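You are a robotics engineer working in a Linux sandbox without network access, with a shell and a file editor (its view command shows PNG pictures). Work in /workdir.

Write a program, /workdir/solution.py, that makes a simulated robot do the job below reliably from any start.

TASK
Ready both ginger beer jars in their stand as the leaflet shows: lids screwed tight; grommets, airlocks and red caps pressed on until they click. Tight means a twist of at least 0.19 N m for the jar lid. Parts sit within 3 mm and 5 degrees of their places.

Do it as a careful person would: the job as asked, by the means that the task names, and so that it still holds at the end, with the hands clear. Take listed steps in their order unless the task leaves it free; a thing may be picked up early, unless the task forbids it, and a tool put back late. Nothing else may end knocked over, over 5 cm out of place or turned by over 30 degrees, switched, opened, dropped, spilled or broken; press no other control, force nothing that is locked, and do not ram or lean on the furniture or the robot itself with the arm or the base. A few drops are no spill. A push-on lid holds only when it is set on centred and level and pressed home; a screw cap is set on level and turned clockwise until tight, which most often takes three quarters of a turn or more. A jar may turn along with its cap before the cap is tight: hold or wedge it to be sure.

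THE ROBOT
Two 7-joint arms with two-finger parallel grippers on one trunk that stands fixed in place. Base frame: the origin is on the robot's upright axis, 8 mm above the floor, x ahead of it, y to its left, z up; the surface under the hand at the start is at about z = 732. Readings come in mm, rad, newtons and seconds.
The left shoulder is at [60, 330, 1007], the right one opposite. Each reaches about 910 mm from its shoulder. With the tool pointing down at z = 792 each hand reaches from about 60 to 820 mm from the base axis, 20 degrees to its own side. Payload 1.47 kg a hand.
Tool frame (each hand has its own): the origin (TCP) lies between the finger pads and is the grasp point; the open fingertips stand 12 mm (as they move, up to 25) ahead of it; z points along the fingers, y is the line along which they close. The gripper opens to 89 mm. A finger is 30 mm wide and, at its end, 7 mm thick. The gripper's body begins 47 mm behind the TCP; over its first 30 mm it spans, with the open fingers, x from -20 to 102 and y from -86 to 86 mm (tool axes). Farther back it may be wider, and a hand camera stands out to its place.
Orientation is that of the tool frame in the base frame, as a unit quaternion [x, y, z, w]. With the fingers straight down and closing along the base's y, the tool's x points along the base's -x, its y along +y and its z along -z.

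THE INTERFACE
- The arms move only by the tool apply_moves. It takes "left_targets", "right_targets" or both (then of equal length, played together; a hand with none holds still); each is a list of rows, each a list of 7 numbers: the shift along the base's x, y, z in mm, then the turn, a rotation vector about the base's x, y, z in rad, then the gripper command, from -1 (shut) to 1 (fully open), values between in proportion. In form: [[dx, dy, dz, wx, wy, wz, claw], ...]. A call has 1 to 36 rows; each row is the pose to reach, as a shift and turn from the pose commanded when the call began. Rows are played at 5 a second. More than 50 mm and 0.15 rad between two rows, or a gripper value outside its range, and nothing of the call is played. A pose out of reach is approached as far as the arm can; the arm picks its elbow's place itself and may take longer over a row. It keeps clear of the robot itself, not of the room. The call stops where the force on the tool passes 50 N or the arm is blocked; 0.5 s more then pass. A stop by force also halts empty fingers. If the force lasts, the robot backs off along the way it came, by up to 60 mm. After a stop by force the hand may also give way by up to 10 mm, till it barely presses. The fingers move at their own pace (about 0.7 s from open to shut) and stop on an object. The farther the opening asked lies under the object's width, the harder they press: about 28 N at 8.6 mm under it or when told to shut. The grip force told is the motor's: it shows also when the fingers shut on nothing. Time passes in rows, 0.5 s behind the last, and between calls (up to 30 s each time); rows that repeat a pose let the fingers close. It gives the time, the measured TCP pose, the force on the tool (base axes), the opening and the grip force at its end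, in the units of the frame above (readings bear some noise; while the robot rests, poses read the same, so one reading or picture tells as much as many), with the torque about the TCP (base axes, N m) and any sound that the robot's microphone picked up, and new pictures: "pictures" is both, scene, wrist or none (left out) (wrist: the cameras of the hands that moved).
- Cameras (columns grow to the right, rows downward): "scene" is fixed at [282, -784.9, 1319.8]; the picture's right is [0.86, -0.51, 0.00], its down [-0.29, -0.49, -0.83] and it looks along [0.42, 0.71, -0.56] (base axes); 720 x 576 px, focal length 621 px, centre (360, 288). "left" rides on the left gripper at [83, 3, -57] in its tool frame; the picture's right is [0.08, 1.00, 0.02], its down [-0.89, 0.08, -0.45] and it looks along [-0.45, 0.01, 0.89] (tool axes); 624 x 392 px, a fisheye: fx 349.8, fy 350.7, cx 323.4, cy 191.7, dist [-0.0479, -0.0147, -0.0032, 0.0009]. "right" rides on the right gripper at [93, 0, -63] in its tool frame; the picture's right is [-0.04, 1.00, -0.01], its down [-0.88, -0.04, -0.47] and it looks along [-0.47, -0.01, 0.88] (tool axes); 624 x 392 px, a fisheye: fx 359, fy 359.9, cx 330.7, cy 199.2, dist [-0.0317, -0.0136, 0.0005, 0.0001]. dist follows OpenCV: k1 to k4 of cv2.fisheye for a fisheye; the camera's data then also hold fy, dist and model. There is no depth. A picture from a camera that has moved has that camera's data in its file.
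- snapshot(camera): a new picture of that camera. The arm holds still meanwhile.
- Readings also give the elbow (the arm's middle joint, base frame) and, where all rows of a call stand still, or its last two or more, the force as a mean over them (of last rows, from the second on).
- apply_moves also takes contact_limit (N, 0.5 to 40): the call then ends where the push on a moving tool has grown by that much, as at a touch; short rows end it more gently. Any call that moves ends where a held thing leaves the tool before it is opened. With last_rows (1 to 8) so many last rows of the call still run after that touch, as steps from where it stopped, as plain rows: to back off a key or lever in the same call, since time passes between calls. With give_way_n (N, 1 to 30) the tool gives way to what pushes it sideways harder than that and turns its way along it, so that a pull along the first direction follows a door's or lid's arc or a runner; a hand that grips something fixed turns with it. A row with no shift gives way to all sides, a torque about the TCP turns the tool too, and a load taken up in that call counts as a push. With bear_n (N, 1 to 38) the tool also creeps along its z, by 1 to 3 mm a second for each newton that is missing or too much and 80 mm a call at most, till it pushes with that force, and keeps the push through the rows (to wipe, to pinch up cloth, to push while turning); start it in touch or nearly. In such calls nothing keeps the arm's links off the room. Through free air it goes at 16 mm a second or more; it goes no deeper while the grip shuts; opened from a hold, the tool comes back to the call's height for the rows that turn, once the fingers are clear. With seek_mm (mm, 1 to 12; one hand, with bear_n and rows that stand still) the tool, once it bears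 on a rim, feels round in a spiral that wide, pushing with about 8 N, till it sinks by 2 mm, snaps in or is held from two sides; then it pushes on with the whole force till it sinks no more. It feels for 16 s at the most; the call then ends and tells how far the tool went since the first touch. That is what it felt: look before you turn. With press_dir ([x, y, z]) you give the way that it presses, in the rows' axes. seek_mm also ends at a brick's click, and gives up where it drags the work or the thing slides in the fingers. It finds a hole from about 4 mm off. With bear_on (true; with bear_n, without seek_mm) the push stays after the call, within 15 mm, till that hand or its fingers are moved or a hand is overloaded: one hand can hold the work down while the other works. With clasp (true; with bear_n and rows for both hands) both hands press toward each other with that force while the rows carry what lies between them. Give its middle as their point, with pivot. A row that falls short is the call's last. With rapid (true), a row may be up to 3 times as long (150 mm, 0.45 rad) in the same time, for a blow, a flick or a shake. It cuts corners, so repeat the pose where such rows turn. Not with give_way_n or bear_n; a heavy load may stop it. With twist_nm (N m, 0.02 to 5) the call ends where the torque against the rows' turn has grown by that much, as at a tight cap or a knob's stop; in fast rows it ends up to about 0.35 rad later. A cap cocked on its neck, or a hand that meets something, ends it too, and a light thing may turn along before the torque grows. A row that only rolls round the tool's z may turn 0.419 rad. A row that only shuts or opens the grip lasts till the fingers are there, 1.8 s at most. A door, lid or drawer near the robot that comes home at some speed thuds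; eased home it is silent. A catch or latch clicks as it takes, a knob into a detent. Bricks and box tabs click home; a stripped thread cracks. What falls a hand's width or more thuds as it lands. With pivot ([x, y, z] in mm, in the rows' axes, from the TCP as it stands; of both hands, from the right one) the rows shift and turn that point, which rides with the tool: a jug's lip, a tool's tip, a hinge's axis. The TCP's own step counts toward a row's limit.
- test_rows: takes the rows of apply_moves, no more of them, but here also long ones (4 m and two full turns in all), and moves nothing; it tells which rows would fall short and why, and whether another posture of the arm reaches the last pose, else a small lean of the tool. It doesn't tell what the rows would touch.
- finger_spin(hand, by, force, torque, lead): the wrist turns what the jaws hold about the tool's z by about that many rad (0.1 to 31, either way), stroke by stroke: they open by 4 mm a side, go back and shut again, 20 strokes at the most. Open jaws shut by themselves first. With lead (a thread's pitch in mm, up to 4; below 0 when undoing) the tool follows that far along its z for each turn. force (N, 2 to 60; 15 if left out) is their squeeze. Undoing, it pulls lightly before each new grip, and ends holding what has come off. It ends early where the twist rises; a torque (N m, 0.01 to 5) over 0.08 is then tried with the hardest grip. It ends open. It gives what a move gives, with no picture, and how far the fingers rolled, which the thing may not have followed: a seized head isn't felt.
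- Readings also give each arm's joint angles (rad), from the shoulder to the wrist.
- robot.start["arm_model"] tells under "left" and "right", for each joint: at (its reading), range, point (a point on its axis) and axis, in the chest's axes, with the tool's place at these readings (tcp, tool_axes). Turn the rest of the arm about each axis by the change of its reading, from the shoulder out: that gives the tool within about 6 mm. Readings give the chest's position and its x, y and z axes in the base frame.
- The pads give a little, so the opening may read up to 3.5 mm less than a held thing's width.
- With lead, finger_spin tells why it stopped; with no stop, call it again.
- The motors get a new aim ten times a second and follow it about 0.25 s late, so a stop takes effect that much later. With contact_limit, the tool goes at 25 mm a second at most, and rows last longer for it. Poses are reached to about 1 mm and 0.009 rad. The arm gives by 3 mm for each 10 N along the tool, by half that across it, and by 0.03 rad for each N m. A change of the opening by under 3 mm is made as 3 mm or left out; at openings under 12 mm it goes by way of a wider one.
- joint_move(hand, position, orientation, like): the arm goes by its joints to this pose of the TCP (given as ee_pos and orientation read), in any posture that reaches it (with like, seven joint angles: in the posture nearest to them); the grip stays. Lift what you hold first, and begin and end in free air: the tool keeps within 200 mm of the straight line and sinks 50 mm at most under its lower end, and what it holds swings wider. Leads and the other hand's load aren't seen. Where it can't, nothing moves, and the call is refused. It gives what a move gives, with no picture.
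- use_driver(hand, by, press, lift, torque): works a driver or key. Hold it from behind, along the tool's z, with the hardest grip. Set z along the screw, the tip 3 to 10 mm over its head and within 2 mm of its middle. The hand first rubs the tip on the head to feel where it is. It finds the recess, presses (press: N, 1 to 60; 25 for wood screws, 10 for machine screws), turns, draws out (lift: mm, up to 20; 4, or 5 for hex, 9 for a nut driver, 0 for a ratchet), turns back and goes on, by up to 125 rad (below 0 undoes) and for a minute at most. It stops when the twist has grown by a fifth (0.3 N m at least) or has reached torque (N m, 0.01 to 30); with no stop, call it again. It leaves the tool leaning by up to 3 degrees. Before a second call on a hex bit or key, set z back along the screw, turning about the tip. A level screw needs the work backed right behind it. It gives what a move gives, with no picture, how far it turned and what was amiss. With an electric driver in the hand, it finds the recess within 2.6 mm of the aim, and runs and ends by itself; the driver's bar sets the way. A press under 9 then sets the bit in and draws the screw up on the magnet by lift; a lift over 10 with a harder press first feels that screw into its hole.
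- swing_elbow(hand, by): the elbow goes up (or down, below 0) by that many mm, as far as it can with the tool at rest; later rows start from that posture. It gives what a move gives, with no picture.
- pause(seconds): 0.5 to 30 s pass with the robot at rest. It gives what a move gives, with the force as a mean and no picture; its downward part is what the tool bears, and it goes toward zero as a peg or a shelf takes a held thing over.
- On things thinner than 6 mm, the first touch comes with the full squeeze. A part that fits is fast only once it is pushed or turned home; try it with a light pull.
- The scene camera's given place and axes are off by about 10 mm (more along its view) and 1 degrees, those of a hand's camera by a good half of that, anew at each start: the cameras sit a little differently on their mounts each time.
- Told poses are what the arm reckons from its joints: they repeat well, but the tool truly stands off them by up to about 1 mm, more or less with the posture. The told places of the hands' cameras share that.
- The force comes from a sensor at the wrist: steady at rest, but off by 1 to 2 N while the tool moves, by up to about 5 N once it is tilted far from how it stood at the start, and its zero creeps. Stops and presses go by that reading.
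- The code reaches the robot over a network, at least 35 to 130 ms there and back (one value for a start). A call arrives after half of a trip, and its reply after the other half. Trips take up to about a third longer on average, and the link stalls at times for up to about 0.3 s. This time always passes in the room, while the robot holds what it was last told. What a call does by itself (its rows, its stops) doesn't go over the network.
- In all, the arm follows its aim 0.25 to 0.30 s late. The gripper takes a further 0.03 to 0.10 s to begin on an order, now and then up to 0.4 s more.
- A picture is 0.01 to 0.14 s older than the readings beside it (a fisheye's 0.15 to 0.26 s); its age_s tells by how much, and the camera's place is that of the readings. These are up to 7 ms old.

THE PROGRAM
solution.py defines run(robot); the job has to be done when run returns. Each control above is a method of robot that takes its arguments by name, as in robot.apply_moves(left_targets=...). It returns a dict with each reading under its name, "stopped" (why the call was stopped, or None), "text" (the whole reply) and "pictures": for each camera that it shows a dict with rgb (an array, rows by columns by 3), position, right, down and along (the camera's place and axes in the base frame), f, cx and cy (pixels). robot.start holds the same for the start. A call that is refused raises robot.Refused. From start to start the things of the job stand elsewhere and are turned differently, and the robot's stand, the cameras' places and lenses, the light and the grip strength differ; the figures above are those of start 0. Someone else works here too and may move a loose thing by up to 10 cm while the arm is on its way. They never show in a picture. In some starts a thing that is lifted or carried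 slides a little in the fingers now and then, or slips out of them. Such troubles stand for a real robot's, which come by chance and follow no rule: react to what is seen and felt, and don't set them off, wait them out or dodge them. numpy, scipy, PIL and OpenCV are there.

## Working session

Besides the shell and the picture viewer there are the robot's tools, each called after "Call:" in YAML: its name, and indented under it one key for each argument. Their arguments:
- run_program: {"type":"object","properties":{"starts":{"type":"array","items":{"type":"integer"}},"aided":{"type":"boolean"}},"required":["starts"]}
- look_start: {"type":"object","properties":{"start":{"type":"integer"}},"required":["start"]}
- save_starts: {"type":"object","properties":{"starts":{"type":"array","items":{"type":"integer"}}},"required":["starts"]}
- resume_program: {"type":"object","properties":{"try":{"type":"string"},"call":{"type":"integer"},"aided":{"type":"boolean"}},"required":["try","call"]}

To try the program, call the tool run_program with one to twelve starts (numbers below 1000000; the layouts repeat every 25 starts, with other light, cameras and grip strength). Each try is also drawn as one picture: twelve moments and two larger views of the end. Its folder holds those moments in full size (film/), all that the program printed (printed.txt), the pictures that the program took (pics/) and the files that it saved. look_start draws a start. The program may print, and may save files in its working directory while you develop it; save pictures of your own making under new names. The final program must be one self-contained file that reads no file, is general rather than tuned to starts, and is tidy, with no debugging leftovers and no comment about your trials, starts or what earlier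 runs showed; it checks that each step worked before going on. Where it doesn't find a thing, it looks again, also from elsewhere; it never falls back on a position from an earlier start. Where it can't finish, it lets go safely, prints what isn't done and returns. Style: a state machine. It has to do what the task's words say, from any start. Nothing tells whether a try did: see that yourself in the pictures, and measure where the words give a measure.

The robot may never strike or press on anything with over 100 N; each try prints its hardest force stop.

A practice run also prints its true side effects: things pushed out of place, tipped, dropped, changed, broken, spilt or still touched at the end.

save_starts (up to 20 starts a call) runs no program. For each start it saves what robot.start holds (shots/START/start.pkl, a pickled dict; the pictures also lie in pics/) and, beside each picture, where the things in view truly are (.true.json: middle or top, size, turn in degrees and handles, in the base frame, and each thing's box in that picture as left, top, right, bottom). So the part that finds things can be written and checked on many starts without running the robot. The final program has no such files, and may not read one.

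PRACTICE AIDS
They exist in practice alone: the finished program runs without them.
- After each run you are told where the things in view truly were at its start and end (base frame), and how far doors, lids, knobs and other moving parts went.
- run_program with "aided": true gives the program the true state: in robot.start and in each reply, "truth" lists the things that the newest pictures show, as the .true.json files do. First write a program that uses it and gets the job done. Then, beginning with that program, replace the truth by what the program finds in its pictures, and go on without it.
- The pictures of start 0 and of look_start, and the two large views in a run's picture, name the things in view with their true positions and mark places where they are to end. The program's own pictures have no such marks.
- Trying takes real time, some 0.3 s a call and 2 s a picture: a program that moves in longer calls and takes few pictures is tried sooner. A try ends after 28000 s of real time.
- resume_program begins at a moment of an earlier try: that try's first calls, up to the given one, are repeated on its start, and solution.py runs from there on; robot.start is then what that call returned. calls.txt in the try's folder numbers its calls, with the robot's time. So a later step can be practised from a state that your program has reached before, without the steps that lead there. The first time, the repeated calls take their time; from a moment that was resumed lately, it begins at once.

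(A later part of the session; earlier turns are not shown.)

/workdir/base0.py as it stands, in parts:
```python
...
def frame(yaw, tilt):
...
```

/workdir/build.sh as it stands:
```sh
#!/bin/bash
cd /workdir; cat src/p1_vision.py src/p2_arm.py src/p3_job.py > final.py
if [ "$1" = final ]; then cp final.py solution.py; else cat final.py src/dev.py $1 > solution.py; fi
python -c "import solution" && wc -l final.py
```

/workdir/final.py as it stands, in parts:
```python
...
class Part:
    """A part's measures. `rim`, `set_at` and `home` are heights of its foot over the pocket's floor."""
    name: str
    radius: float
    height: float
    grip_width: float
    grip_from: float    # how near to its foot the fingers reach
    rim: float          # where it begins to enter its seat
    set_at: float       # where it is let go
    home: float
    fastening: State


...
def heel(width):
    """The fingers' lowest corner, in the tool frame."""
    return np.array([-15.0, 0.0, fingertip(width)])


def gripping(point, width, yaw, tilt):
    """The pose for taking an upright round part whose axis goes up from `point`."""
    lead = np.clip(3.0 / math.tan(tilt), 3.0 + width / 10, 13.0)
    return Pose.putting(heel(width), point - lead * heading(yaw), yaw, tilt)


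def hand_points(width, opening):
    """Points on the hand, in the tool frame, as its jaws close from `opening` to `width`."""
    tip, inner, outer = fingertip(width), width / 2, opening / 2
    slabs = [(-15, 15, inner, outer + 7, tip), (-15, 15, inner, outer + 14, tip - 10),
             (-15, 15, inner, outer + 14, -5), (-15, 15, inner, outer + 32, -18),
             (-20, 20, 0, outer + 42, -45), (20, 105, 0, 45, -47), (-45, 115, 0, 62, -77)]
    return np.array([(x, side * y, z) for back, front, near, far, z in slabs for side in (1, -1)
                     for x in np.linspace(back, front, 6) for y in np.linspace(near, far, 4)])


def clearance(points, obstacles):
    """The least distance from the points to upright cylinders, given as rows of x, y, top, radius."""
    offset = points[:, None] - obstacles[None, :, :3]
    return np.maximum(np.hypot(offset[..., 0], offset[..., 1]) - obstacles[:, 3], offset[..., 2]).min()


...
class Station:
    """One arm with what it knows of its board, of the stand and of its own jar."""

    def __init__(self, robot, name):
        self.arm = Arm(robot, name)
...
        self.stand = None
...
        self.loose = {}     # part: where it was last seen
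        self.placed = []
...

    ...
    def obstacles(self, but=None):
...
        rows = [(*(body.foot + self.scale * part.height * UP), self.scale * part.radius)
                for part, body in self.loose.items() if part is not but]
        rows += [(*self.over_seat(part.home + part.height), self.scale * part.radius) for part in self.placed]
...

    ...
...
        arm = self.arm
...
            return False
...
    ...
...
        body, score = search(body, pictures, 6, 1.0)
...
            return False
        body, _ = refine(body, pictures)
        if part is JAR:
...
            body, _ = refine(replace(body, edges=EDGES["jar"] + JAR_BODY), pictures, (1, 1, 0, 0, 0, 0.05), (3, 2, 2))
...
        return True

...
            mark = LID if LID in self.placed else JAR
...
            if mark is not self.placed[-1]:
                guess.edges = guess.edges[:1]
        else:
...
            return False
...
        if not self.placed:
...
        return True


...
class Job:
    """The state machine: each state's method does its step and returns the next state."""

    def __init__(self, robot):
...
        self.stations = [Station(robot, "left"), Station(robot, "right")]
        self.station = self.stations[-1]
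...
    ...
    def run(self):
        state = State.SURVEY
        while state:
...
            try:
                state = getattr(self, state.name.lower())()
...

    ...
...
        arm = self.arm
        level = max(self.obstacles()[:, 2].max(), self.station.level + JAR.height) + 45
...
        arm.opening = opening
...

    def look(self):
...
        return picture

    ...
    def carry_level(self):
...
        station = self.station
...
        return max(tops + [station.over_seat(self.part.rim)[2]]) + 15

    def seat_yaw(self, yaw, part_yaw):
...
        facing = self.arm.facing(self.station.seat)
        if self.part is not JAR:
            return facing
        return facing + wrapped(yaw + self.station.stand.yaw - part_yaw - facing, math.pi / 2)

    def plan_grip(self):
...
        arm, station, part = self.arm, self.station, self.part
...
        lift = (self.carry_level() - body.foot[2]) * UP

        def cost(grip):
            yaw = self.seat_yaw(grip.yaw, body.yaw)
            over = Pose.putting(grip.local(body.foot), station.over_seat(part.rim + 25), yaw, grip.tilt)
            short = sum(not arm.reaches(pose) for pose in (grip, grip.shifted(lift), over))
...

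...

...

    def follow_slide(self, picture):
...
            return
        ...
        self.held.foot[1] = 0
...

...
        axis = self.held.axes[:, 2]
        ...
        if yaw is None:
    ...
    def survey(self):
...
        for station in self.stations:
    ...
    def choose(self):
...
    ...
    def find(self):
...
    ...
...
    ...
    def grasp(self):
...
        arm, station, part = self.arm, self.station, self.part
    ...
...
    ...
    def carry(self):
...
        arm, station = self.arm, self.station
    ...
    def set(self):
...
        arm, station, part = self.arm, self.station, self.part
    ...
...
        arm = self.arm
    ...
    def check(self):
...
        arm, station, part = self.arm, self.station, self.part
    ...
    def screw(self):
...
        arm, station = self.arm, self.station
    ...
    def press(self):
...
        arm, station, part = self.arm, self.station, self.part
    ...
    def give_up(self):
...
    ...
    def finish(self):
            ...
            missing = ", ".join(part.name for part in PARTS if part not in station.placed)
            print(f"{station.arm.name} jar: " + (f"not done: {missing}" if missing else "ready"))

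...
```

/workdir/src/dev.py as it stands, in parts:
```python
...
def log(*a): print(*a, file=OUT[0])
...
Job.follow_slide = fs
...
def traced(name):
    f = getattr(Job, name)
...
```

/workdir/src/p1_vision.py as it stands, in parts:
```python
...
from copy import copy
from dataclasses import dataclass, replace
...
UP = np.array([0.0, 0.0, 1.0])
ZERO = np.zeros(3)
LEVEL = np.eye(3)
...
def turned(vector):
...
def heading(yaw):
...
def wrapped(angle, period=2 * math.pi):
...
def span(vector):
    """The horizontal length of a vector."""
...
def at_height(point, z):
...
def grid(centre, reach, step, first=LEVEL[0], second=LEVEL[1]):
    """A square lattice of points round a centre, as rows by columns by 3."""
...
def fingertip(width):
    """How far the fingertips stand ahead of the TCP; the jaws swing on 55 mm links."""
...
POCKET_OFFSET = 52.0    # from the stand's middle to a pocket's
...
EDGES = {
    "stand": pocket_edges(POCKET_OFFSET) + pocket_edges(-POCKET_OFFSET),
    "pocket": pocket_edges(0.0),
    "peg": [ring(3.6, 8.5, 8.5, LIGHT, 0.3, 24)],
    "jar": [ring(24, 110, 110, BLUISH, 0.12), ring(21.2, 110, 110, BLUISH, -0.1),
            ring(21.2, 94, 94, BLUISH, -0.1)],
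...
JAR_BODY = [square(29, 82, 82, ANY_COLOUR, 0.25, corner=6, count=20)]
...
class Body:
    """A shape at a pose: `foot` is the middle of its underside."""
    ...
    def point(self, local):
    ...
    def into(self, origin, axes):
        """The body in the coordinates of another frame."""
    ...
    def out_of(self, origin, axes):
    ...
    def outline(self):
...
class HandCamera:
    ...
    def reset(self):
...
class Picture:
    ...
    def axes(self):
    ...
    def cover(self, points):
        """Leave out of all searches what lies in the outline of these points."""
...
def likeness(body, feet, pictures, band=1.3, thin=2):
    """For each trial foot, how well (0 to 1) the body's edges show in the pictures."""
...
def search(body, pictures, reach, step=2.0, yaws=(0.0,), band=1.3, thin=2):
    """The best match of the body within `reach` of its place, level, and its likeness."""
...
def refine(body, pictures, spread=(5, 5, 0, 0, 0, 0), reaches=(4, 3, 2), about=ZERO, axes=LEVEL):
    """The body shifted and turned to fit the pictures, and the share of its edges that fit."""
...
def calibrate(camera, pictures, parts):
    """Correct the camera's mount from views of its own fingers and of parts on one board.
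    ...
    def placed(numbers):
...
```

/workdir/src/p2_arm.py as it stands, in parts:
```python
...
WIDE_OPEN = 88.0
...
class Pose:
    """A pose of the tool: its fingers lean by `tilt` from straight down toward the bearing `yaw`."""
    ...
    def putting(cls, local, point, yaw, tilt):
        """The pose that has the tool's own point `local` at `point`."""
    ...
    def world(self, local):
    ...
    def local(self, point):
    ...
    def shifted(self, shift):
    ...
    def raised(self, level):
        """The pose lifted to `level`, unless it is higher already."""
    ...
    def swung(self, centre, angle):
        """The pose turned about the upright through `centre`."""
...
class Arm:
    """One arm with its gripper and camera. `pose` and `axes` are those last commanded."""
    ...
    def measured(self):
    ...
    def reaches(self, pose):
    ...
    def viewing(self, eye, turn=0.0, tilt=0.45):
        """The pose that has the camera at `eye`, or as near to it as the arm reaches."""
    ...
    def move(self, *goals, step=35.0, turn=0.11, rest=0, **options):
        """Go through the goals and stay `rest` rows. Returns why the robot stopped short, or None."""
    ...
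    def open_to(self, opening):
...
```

```bash
cd /workdir && grep -c "def first_in_reach" src/p2_arm.py && grep -c "def pocket_edges" src/p1_vision.py && sed -i 's/if stop and "left the tool" not in stop:/if stop and "left the tool" not in self.reply["text"]:/' src/p2_arm.py && cat > src/p3_job.py <<'E'


# ---------------------------------------------------------------- the parts

class State(Enum):
    SURVEY = auto()
    CHOOSE = auto()
    FIND = auto()
    LOOK_ROUND = auto()
    GRASP = auto()
    LIFT = auto()
    CARRY = auto()
    SET = auto()
    PUT_BACK = auto()
    CHECK = auto()
    SCREW = auto()
    PRESS = auto()
    TICK_OFF = auto()
    GIVE_UP = auto()
    FINISH = auto()


@dataclass(frozen=True)
class Part:
    """A part's measures. `rim`, `set_at` and `home` are heights of its foot over the pocket's floor."""
    name: str
    radius: float
    height: float
    grip_width: float
    grip_from: float    # how near to its foot the fingers reach
    rim: float          # where it begins to enter its seat
    set_at: float       # where it is let go
    home: float
    fastening: State


JAR = Part("jar", 39, 110, 48, 95, 24, 0, 0, State.TICK_OFF)
WEIGHT = Part("weight", 19.5, 22, 14, 14, 110, 89, 82, State.TICK_OFF)
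LID = Part("lid", 28.5, 16, 56.5, 2, 110, 102.4, 97.2, State.SCREW)
GROMMET = Part("grommet", 12, 14.6, 24, 7, 113.2, 108.6, 108, State.PRESS)
AIRLOCK = Part("airlock", 16, 68, 32, 47, 122.3, 109.8, 108.3, State.PRESS)
FLOAT = Part("float", 10, 30, 20, 21, 176.3, 157, 142, State.TICK_OFF)
CAP = Part("cap", 19, 12.6, 38, 2, 176.3, 168.2, 167, State.PRESS)
PARTS = (JAR, WEIGHT, LID, GROMMET, AIRLOCK, FLOAT, CAP)    # in the leaflet's order

POCKET_FLOOR = 3.5      # over the boards
BOARD_THICKNESS = 10.0
GRIP_MARGIN = 12.0      # by how much the jaws open beyond a part's width
TIGHT = 0.30            # N m, well over the 0.19 that is asked for
HARDEST_PUSH = 41.0     # N
MOST_VISITS = 8         # to one state for one part

# Where a part feels for its seat, as distance and bearing from where the seat was seen.
TAPS = [(0.0, 0.0)] + [(1.3, k * math.pi / 3) for k in (0, 3, 1, 4, 2, 5)]
WIDE_TAPS = TAPS + [(2.5, k * math.pi / 5) for k in (0, 5, 1, 6, 9, 4, 2, 7, 8, 3)]


def heel(width):
    """The fingers' lowest corner, in the tool frame."""
    return np.array([-15.0, 0.0, fingertip(width)])


def gripping(point, width, yaw, tilt):
    """The pose for taking an upright round part whose axis goes up from `point`."""
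    lead = np.clip(3.0 / math.tan(tilt), 3.0 + width / 10, 13.0)
    return Pose.putting(heel(width), point - lead * heading(yaw), yaw, tilt)


def hand_points(width, opening):
    """Points on the hand, in the tool frame, as its jaws close from `opening` to `width`."""
    tip, inner, outer = fingertip(width), width / 2, opening / 2
    slabs = [(-15, 15, inner, outer + 7, tip), (-15, 15, inner, outer + 14, tip - 10),
             (-15, 15, inner, outer + 14, -5), (-15, 15, inner, outer + 32, -18),
             (-20, 20, 0, outer + 42, -45), (20, 105, 0, 45, -47), (-45, 115, 0, 62, -77)]
    return np.array([(x, side * y, z) for back, front, near, far, z in slabs for side in (1, -1)
                     for x in np.linspace(back, front, 6) for y in np.linspace(near, far, 4)])


def clearance(points, obstacles):
    """The least distance from the points to upright cylinders, given as rows of x, y, top, radius."""
    offset = points[:, None] - obstacles[None, :, :3]
    return np.maximum(np.hypot(offset[..., 0], offset[..., 1]) - obstacles[:, 3], offset[..., 2]).min()


# ---------------------------------------------------------------- one side of the bench

class Station:
    """One arm with what it knows of its board, of the stand and of its own jar."""

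    def __init__(self, robot, name):
        self.arm = Arm(robot, name)
        self.level, self.scale = 750.0, 0.97    # the boards' height and the parts' size, till measured
        self.board = None   # the middle of its parts
        self.stand = None
        self.seat = None    # the middle of its pocket's floor
        self.loose = {}     # part: where it was last seen
        self.placed = []
        self.pegs = []

    def body(self, name, foot):
        return Body(EDGES[name], foot, LEVEL, self.scale)

    def over_seat(self, height):
        return self.seat + self.scale * height * UP

    def note_stand(self, stand):
        self.stand = replace(stand, foot=at_height(stand.foot, self.level + POCKET_FLOOR), scale=self.scale)
        pockets = self.stand.point([(POCKET_OFFSET, 0, 0), (-POCKET_OFFSET, 0, 0)])
        self.seat = max(pockets, key=lambda pocket: pocket[1] * self.arm.side)

    def obstacles(self, but=None):
        """What stands on this side, as rows of x, y, top and radius."""
        rows = [(*(body.foot + self.scale * part.height * UP), self.scale * part.radius)
                for part, body in self.loose.items() if part is not but]
        rows += [(*self.over_seat(part.home + part.height), self.scale * part.radius) for part in self.placed]
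        rows += [(*(peg.foot + 11 * UP), 4.0) for peg in self.pegs]
        return rows + ([(*self.over_seat(JAR.rim), 58.0)] if self.stand else [])

    def park(self):
        arm = self.arm
        arm.move(arm.pose.raised(self.level + 235), Pose(arm.shoulder + (330, 0, 15), 0.0, 0.2))

    def view(self, point, height, opening=WIDE_OPEN, **how):
        self.arm.opening = opening
        self.arm.move(self.arm.viewing(at_height(point, self.level + height), **how), rest=2)
        return self.arm.look()

    def survey(self, shift):
        """Find the stand and the parts, and calibrate the camera on them; `shift` moves all viewpoints."""
        arm = self.arm
        arm.camera.reset()
        ahead_of_robot = np.array([680.0, -30.0, 0.0]) + shift
        overview = self.view(ahead_of_robot + (-50, 120 * arm.side, 0), 400)
        if not self.search_stand(overview, ahead_of_robot, 220):
            return False
        beside_stand = at_height(self.stand.foot, self.level) + (0, 250 * arm.side, 0)
        pictures = [self.view(beside_stand + shift - (0, 30 * arm.side, 0), 400)]
        matches = {part: search(self.body(part.name, beside_stand), pictures, 240, 2.5, band=2.5)
                   for part in (LID, CAP, FLOAT, WEIGHT, GROMMET)}
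        found = {part: body for part, (body, score) in matches.items() if score > 0.65}
        if len(found) < 3:
            return False
        self.board = np.mean([body.foot for body in found.values()], axis=0)
        centre, facing = self.board + shift / 2, arm.facing(self.board)
        ahead, aside = heading(facing), heading(facing - arm.side * math.pi / 2)
        pictures += [self.view(centre + 55 * ahead - 30 * aside, 270, 30, tilt=0.25),
                     self.view(centre, 280, 60, turn=-0.7 * arm.side),
                     self.view(centre + 70 * ahead + 50 * aside, 260, 45),
                     self.view(centre - 20 * ahead + 70 * aside, 245, 75, tilt=0.3)]
        found, share = calibrate(arm.camera, pictures, found)
        if share < 0.6:
            return False
        fitted = next(iter(found.values()))
        self.level, self.scale, self.loose = fitted.foot[2], 1.005 * fitted.scale, found
        for part in set(PARTS) - set(found):
            self.locate(part, self.body(part.name, at_height(self.board, self.level)), pictures, 220)
        return self.search_stand(overview, self.stand.foot, 24)

    def search_stand(self, picture, centre, reach):
        guess = self.body("stand", at_height(centre, self.level + POCKET_FLOOR))
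        stand, _ = search(guess, [picture], reach, 4, np.arange(0, math.pi, 0.08), 3, 4)
        stand, score = search(stand, [picture], 6, 1.5, np.arange(-0.06, 0.07, 0.02), 2)
        if score > 0.72:
            self.note_stand(refine(stand, [picture], (3, 3, 0, 0, 0, 0.05))[0])
        return score > 0.72

    def locate(self, part, guess, pictures, reach=0):
        """Search the pictures for a part within `reach` of the guess, and note its place."""
        body, _ = search(guess, pictures, reach, 2.0, band=1.6)
        body, score = search(body, pictures, 6, 1.0)
        if score < (0.5 if part in (JAR, AIRLOCK) else 0.65):
            return False
        body, _ = refine(body, pictures)
        if part is JAR:
            quarter_turn = np.radians(np.arange(0, 90, 1.5))
            body, _ = search(replace(body, edges=JAR_BODY), pictures, 0, yaws=quarter_turn, band=0.6, thin=1)
            body, _ = refine(replace(body, edges=EDGES["jar"] + JAR_BODY), pictures, (1, 1, 0, 0, 0, 0.05), (3, 2, 2))
        self.loose[part] = replace(body, edges=guess.edges)
        return True

    def sight_seat(self, picture, reach):
        """Find the pocket, or the topmost wide part in it, within `reach` of its last place."""
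        if self.placed:
            mark = LID if LID in self.placed else JAR
            guess, yaws = self.body(mark.name, self.over_seat(mark.home)), (0.0,)
            if mark is not self.placed[-1]:
                guess.edges = guess.edges[:1]
        else:
            guess, yaws = replace(self.stand, edges=EDGES["pocket"], foot=self.seat), np.arange(-0.1, 0.11, 0.02)
        body, score = search(guess, [picture], reach, 1.0, yaws)
        if score < 0.65:
            return False
        body, _ = refine(body, [picture], (5, 5, 0, 0, 0, 0 if self.placed else 0.05))
        self.seat = at_height(body.foot, self.seat[2])
        if not self.placed:
            self.stand = replace(self.stand, axes=body.axes)
        return True


# ---------------------------------------------------------------- the job

class Job:
    """The state machine: each state's method does its step and returns the next state."""

    def __init__(self, robot):
        self.robot = robot
        self.stations = [Station(robot, "left"), Station(robot, "right")]
        self.station = self.stations[-1]
        self.given_up = []
        self.visits = Counter()
        self.part = None
        self.overhead = None    # the picture in which the part was found
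        self.grip = None        # the pose in which it was taken
        self.barred_yaws = []   # of grips that something was in the way of
        self.held = None        # its pose in the tool frame
        self.held_look = None   # where it seemed to be then, in the tool frame

    def run(self):
        state = State.SURVEY
        while state:
            self.visits[state] += 1
            if self.visits[state] > MOST_VISITS:
                state = State.GIVE_UP
            try:
                state = getattr(self, state.name.lower())()
            except Slipped:
                print(f"the {self.part.name} slipped out of the {self.arm.name} hand")
                state = State.LOOK_ROUND

    # ------------------------------------------------------------ helpers

    @property
    def arm(self):
        return self.station.arm

    @property
    def other(self):
        return self.stations[self.station is self.stations[0]]

    @property
    def width(self):
        return self.station.scale * self.part.grip_width

    def obstacles(self):
        return np.array(self.station.obstacles(but=self.part) + self.other.obstacles())

    def travel(self, goal, opening):
        """Take the empty hand to the goal, or over it, above all that stands on the bench."""
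        arm = self.arm
        level = max(self.obstacles()[:, 2].max(), self.station.level + JAR.height) + 45
        if arm.pose.point[2] < level - 1:
            arm.move(arm.pose.raised(level))
        arm.opening = opening
        arm.move(goal.raised(level), rest=2)

    def look(self):
        """A picture without the other side's jar and its twin of the part."""
        picture, other = self.arm.look(), self.other
        if other.placed:
            corners = [(x, y, z) for x in (-31, 31) for y in (-31, 31) for z in (JAR.rim, JAR.height)]
            picture.cover(replace(other.stand, foot=other.seat).point(corners))
        if self.part in other.loose:
            picture.cover(other.loose[self.part].outline())
        return picture

    def look_down_on(self, point, height):
        self.travel(self.arm.viewing(point + height * UP), WIDE_OPEN)
        return self.look()

    def carry_level(self):
        """The height at which the held part's foot clears all on its way."""
        station = self.station
        tops = [station.level + part.height for part in PARTS[len(station.placed) + 1:]]
        return max(tops + [station.over_seat(self.part.rim)[2]]) + 15

    def seat_yaw(self, yaw, part_yaw):
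        """The tool's yaw at the seat, if it has `yaw` while the part has `part_yaw`."""
        facing = self.arm.facing(self.station.seat)
        if self.part is not JAR:
            return facing
        return facing + wrapped(yaw + self.station.stand.yaw - part_yaw - facing, math.pi / 2)

    def plan_grip(self):
        """The steepest grip that keeps clear of other things and reaches both part and seat."""
        arm, station, part = self.arm, self.station, self.part
        body, obstacles = station.loose[part], self.obstacles()
        hand = hand_points(self.width, self.width + GRIP_MARGIN)
        lift = (self.carry_level() - body.foot[2]) * UP

        def cost(grip):
            yaw = self.seat_yaw(grip.yaw, body.yaw)
            over = Pose.putting(grip.local(body.foot), station.over_seat(part.rim + 25), yaw, grip.tilt)
            short = sum(not arm.reaches(pose) for pose in (grip, grip.shifted(lift), over))
            barred = sum(max(0, 0.7 - abs(grip.yaw - bar)) for bar in self.barred_yaws)
            turn = max(abs(grip.yaw - arm.facing(body.foot)), abs(yaw - arm.facing(station.seat)))
            crowding = max(0, 5 - clearance(grip.world(hand), obstacles))
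            return 5 * short + 2 * barred + grip.tilt + 0.25 * turn + 0.12 * crowding

        return min((gripping(body.point(part.grip_from * UP), self.width, arm.facing(body.foot) + turn, tilt)
                    for turn in np.arange(-1.2, 1.21, 0.1) for tilt in np.arange(0.2, 0.81, 0.04)), key=cost)

    def sight_held(self, picture, reach):
        """Where the held part seems to be, in the tool frame, if it has kept its height."""
        body, _ = search(self.held.out_of(picture.tcp, picture.tool), [picture], reach, 1.0)
        return refine(body, [picture])[0].into(picture.tcp, picture.tool).foot

    def follow_slide(self, picture):
        """If the part no longer shows where it did in the fingers, fit its pose in them anew."""
        if abs(self.sight_held(picture, 4)[0] - self.held_look[0]) < 0.9:
            return
        body, part, plane = self.held.out_of(picture.tcp, picture.tool), self.part, turned(self.arm.pose.yaw * UP)
        feet = grid(body.foot, 10, 1.0, plane[:, 0], UP)
        scores = likeness(body, feet, [picture]) - 0.015 * np.linalg.norm(feet - body.foot, axis=-1)
        body = replace(body, foot=feet[np.unravel_index(scores.argmax(), scores.shape)])
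        pitch = 0.15 if part in (JAR, AIRLOCK) else 0.01
        body, _ = refine(body, [picture], (3, 1, 3, 0, pitch, 0), (6, 4, 3, 2), part.height * UP, plane)
        self.held = body.into(picture.tcp, picture.tool)
        self.held.foot[1] = 0
        self.held_look = self.sight_held(picture, 4)

    def holding_at(self, foot, yaw=None):
        """The tool's pose that has the held part upright with its foot at `foot`."""
        axis = self.held.axes[:, 2]
        tilt = math.atan2(axis[0], -axis[2])
        if yaw is None:
            yaw = self.seat_yaw(0.0, self.held.out_of(ZERO, Pose(ZERO, 0.0, tilt).axes).yaw)
        return Pose.putting(self.held.foot, foot, yaw, tilt)

    def let_go(self):
        arm, part = self.arm, self.part
        arm.move(arm.measured)
        arm.open_to(self.width + (4 if part is WEIGHT else 10))
        arm.move(arm.pose.shifted((part.height - part.grip_from + 15) * UP), step=8)

    # ------------------------------------------------------------ states

    def survey(self):
        """Let each hand in turn look over its side, from other places if need be."""
        for station in self.stations:
            station.park()
        for station in self.stations:
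            if not any(station.survey(np.array(shift)) for shift in ((0, 0, 0), (-70, 50, 0), (50, -60, 0))):
                self.given_up.append(station)
            station.park()
        return State.CHOOSE

    def choose(self):
        """Take the leaflet's next step; each step is done on both jars before the next."""
        busy = [station for station in self.stations if station not in self.given_up and CAP not in station.placed]
        if not busy:
            return State.FINISH
        station = min(busy, key=lambda one: (len(one.placed), one is not self.station))
        if station is not self.station:
            self.station.park()
        self.station, self.part = station, PARTS[len(station.placed)]
        self.visits, self.barred_yaws = Counter(), []
        return State.FIND

    def find(self):
        """Look down on the part's last place, and on what stands near it."""
        station, part = self.station, self.part
        if part not in station.loose:
            return State.LOOK_ROUND
        self.overhead = picture = self.look_down_on(station.loose[part].foot, part.height + 130)
        if not station.locate(part, station.loose[part], [picture]):
            return State.LOOK_ROUND
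        if part is GROMMET and not station.pegs:
            picture.cover(station.loose[part].outline())
            peg, score = search(station.body("peg", station.loose[part].foot), [picture], 36, 0.7, band=1.0, thin=1)
            station.pegs += [peg] if score > 0.5 else []
        return State.GRASP

    def look_round(self):
        """Look for a part that has been moved or has fallen, first near the hand, then farther off."""
        station, part = self.station, self.part
        station.loose.pop(part, None)
        spots = [self.arm.pose.point, station.board, station.seat]
        spots += [station.board + 150 * heading(k * math.pi / 2) for k in range(4)]
        levels = (station.level, station.level - BOARD_THICKNESS)
        for spot in spots:
            far = self.look_down_on(at_height(spot, station.level), part.height + 270)
            hint, score = search(station.body(part.name, at_height(spot, station.level)), [far], 170, 2.0, band=1.8)
            if score < 0.45:
                continue
            aside = 35 * heading(self.arm.facing(hint.foot) + math.pi / 2)
            pair = [self.look_down_on(hint.foot + side * aside, part.height + 150) for side in (1, -1)]
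            matches = [search(replace(hint, foot=at_height(hint.foot, level)), pair, 14, 1.0) for level in levels]
            if station.locate(part, max(matches, key=lambda match: match[1])[0], pair):
                return State.FIND
        return State.GIVE_UP

    def grasp(self):
        """Hover over the part, aim by a last look, go down and close the fingers on it."""
        arm, station, part = self.arm, self.station, self.part
        seen, grip = station.loose[part], self.plan_grip()
        hover = grip.shifted((part.height - part.grip_from + 22) * UP)
        self.travel(hover, self.width + GRIP_MARGIN)
        if arm.move(hover, step=20, rest=2, contact_limit=5):
            return self.bar(grip)
        pictures = [arm.look()]
        if not station.locate(part, seen, pictures):
            return State.FIND
        if part is JAR:
            station.locate(part, seen, pictures + [self.overhead])
        shift = station.loose[part].foot - seen.foot
        self.grip = grip.shifted(shift)
        if arm.move(hover.shifted(shift), self.grip, step=4, rest=1, contact_limit=4):
            return self.bar(grip)
        arm.open_to(self.width - 6 if part is GROMMET else 0)
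        if abs(arm.width - self.width) > 7 or not arm.squeezing:
            arm.open_to(self.width + GRIP_MARGIN)
            return self.bar(grip)
        return State.LIFT

    def bar(self, grip):
        self.barred_yaws.append(grip.yaw)
        return State.FIND

    def lift(self):
        """See how the part sits in the fingers, and lift it."""
        arm, body = self.arm, self.station.loose[self.part]
        picture = arm.look()
        self.held = body.into(picture.tcp, picture.tool)
        self.held.foot[1] = 0
        self.held_look = self.sight_held(picture, 4)
        if abs(self.held_look[0] - self.held.foot[0]) > 0.9:
            self.held.foot = self.held_look * (1, 0, 1)
        if span(body.foot - self.station.seat) < 10 and self.part.fastening is State.PRESS:
            # A part that is taken off its seat again may be fast after all: a light pull tells.
            if arm.move(self.grip.shifted(6 * UP), step=0.5, contact_limit=2.5):
                arm.move(self.grip)
                self.let_go()
                return State.TICK_OFF
        arm.load_width = arm.width
        arm.move(self.grip.shifted((self.carry_level() - body.foot[2]) * UP), step=20)
        return State.CARRY

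    def carry(self):
        """Bring the part to just short of its seat, where one picture shows both."""
        arm, station = self.arm, self.station
        over = self.holding_at(at_height(station.seat, self.carry_level()))
        arm.move(arm.pose.raised(over.point[2]), over.shifted(-50 * heading(over.yaw)), step=25, rest=2)
        picture = self.look()
        self.follow_slide(picture)
        if station.sight_seat(picture, 8):
            return State.SET
        arm.move(arm.pose.shifted(140 * UP - 30 * heading(over.yaw)), step=25, rest=2)
        if station.placed:
            station.sight_seat(self.look(), 50)
        else:
            station.search_stand(self.look(), station.stand.foot, 140)
        return State.CARRY

    def set(self):
        """Lower the part into its seat; if it meets the rim, tap round till it goes in."""
        arm, station, part = self.arm, self.station, self.part
        goal = self.holding_at(station.over_seat(part.set_at))
        falls_home = part in (WEIGHT, FLOAT)
        beyond, short = (0, 5) if falls_home else (7, 0.45 * (part.rim - part.set_at))
        first_try = self.visits[State.SET] % 2
        arm.heard = ""
        arm.move(goal.raised(arm.pose.point[2]), self.holding_at(station.over_seat(part.rim + 6)), step=15, rest=2)
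        for distance, angle in TAPS if first_try else WIDE_TAPS:
            aim = goal.shifted(distance * heading(goal.yaw + angle))
            if distance:
                arm.move(arm.pose.shifted(3 * UP), aim.raised(arm.pose.point[2] + 3), rest=1)
            arm.move(aim.shifted(-beyond * UP), step=1.5, contact_limit=6)
            if arm.measured.point[2] < goal.point[2] + short:
                self.let_go()
                return State.CHECK
        return State.CARRY if first_try else State.PUT_BACK

    def put_back(self):
        """Stand the held part where it was taken from."""
        arm = self.arm
        goal = self.holding_at(self.station.loose[self.part].foot, self.grip.yaw)
        level = self.holding_at(at_height(goal.point, self.carry_level())).point[2]
        arm.move(arm.pose.raised(level), goal.raised(level), goal.shifted(15 * UP), step=20)
        arm.move(goal.shifted(-5 * UP), step=1.5, contact_limit=3)
        self.let_go()
        return State.FIND

    def check(self):
        """See that the part sits centred on its seat, from a second and third place if need be."""
        arm, station, part = self.arm, self.station, self.part
        guess = station.body(part.name, station.over_seat(part.set_at if part is LID else part.home))
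        arm.opening = WIDE_OPEN
        for rise, back in ((15, 30), (20, 25), (40, -35)):
            arm.move(arm.pose.shifted(rise * UP - back * heading(arm.pose.yaw)), step=15, rest=2)
            pictures = [arm.look()]
            body, score = search(guess, pictures, 8, 1.0)
            if score > 0.5 and span(body.foot - guess.foot) < 5:
                station.loose[part] = refine(body, pictures)[0]
                return part.fastening
        return State.LOOK_ROUND

    def screw(self):
        """Turn the lid clockwise, stroke by stroke, till the twist on it stays over TIGHT."""
        arm, station = self.arm, self.station
        centre = at_height(station.loose[LID].foot, station.over_seat(LID.home + 3)[2])
        facing, stroke = arm.facing(centre), 1.0
        grip = arm.first_in_reach([gripping(centre, self.width, facing + stroke / 2, tilt)
                                   for tilt in np.arange(0.12, 0.81, 0.04)])
        push = -3 * UP - heading(facing)
        arm.opening = self.width + GRIP_MARGIN
        arm.move(grip.shifted(30 * UP))
        twist = 0.0
        for _ in range(18):
            arm.move(grip, step=8, turn=0.14)
            free, angle = arm.twist(centre), 0.0
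            arm.open_to(0)
            while angle < stroke and twist < TIGHT:
                angle += 0.25 if twist < 0.09 else 0.05
                arm.move(grip.swung(centre, -angle).shifted(push), turn=0.09)
                twist = arm.twist(centre) - free
            arm.move(grip.swung(centre, -angle))
            arm.open_to(self.width + GRIP_MARGIN)
            if twist >= TIGHT:
                return State.TICK_OFF
        return State.GIVE_UP

    def press(self):
        """Push the part straight down with both fingertips, harder and harder, till it clicks."""
        arm, station, part = self.arm, self.station, self.part
        if "snap" in arm.heard:
            return State.TICK_OFF
        top = at_height(station.loose[part].foot, station.over_seat(part.set_at + part.height)[2])
        arm.opening = station.scale * (20 if part is GROMMET else 31) - 7
        touch = arm.first_in_reach([Pose.putting(heel(arm.opening), top, arm.facing(top), tilt)
                                    for tilt in np.arange(0.16, 0.81, 0.04)])
        arm.move(touch.raised(arm.pose.point[2]), touch.shifted(8 * UP), step=15, rest=3)
        free = arm.force
        arm.move(touch.shifted(-6 * UP), step=1.5, contact_limit=3)
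        # Under load the arm gives outward: lean against that, and steer back what is left.
        start, lean = arm.measured.point, -0.3 * heading(touch.yaw)
        for _ in range(20):
            force = arm.force - free
            if "snap" in arm.heard or force[2] > HARDEST_PUSH or start[2] - arm.measured.point[2] > 6:
                break
            drift = at_height(start - arm.measured.point + 0.4 * force, 0)
            arm.move(arm.pose.shifted(2.5 * (lean - UP) + 0.7 * drift))
        arm.move(replace(touch, point=start), touch.shifted(15 * UP), step=6)
        return State.TICK_OFF if "snap" in arm.heard else State.FIND

    def tick_off(self):
        self.station.placed.append(self.part)
        del self.station.loose[self.part]
        return State.CHOOSE

    def give_up(self):
        """Leave this jar as it is, with nothing in the hand, and go on with the other."""
        if self.arm.load_width:
            self.arm.load_width = None
            self.put_back()
        self.given_up.append(self.station)
        return State.CHOOSE

    def finish(self):
        self.station.park()
        for station in self.stations:
            missing = ", ".join(part.name for part in PARTS if part not in station.placed)
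            print(f"{station.arm.name} jar: " + (f"not done: {missing}" if missing else "ready"))


def run(robot):
    Job(robot).run()
E
sed -i 's/^from copy import copy/from collections import Counter\nfrom copy import copy/' src/p1_vision.py
python - <<'E'
p='/workdir/src/dev.py'; s=open(p).read()
s=s.replace("def traced(name):","""_lg = Job.let_go
def lg(self):
    log('SETZ', self.part.name, '%.1f' % (self.arm.measured.point[2] - self.holding_at(self.station.over_seat(self.part.set_at)).point[2])); return _lg(self)
Job.let_go = lg
def traced(name):""")
open(p,'w').write(s)
E
./build.sh
```

```text
1
1
1173 final.py
```

```bash
cd /workdir && python - <<'E'
p='/workdir/src/p3_job.py'; s=open(p).read()
s=s.replace("""                state = State.LOOK_ROUND

""","""                state = State.CHECK if state is State.SET else State.LOOK_ROUND

""",1)
s=s.replace("""        arm, part = self.arm, self.part
        arm.move(arm.measured)
        arm.open_to(self.width + (4 if part is WEIGHT else 10))
        arm.move(arm.pose.shifted((part.height - part.grip_from + 15) * UP), step=8)
""","""        self.arm.move(self.arm.measured)
        self.arm.open_to(self.width + (4 if self.part is WEIGHT else 10))
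""")
s=s.replace("""        arm.opening = WIDE_OPEN
        for rise, back""","""        arm.move(arm.pose.shifted((part.height - part.grip_from + 15) * UP), step=8)
        arm.opening = WIDE_OPEN
        for rise, back""")
open(p,'w').write(s)
E
./build.sh
```

```text
1172 final.py
```

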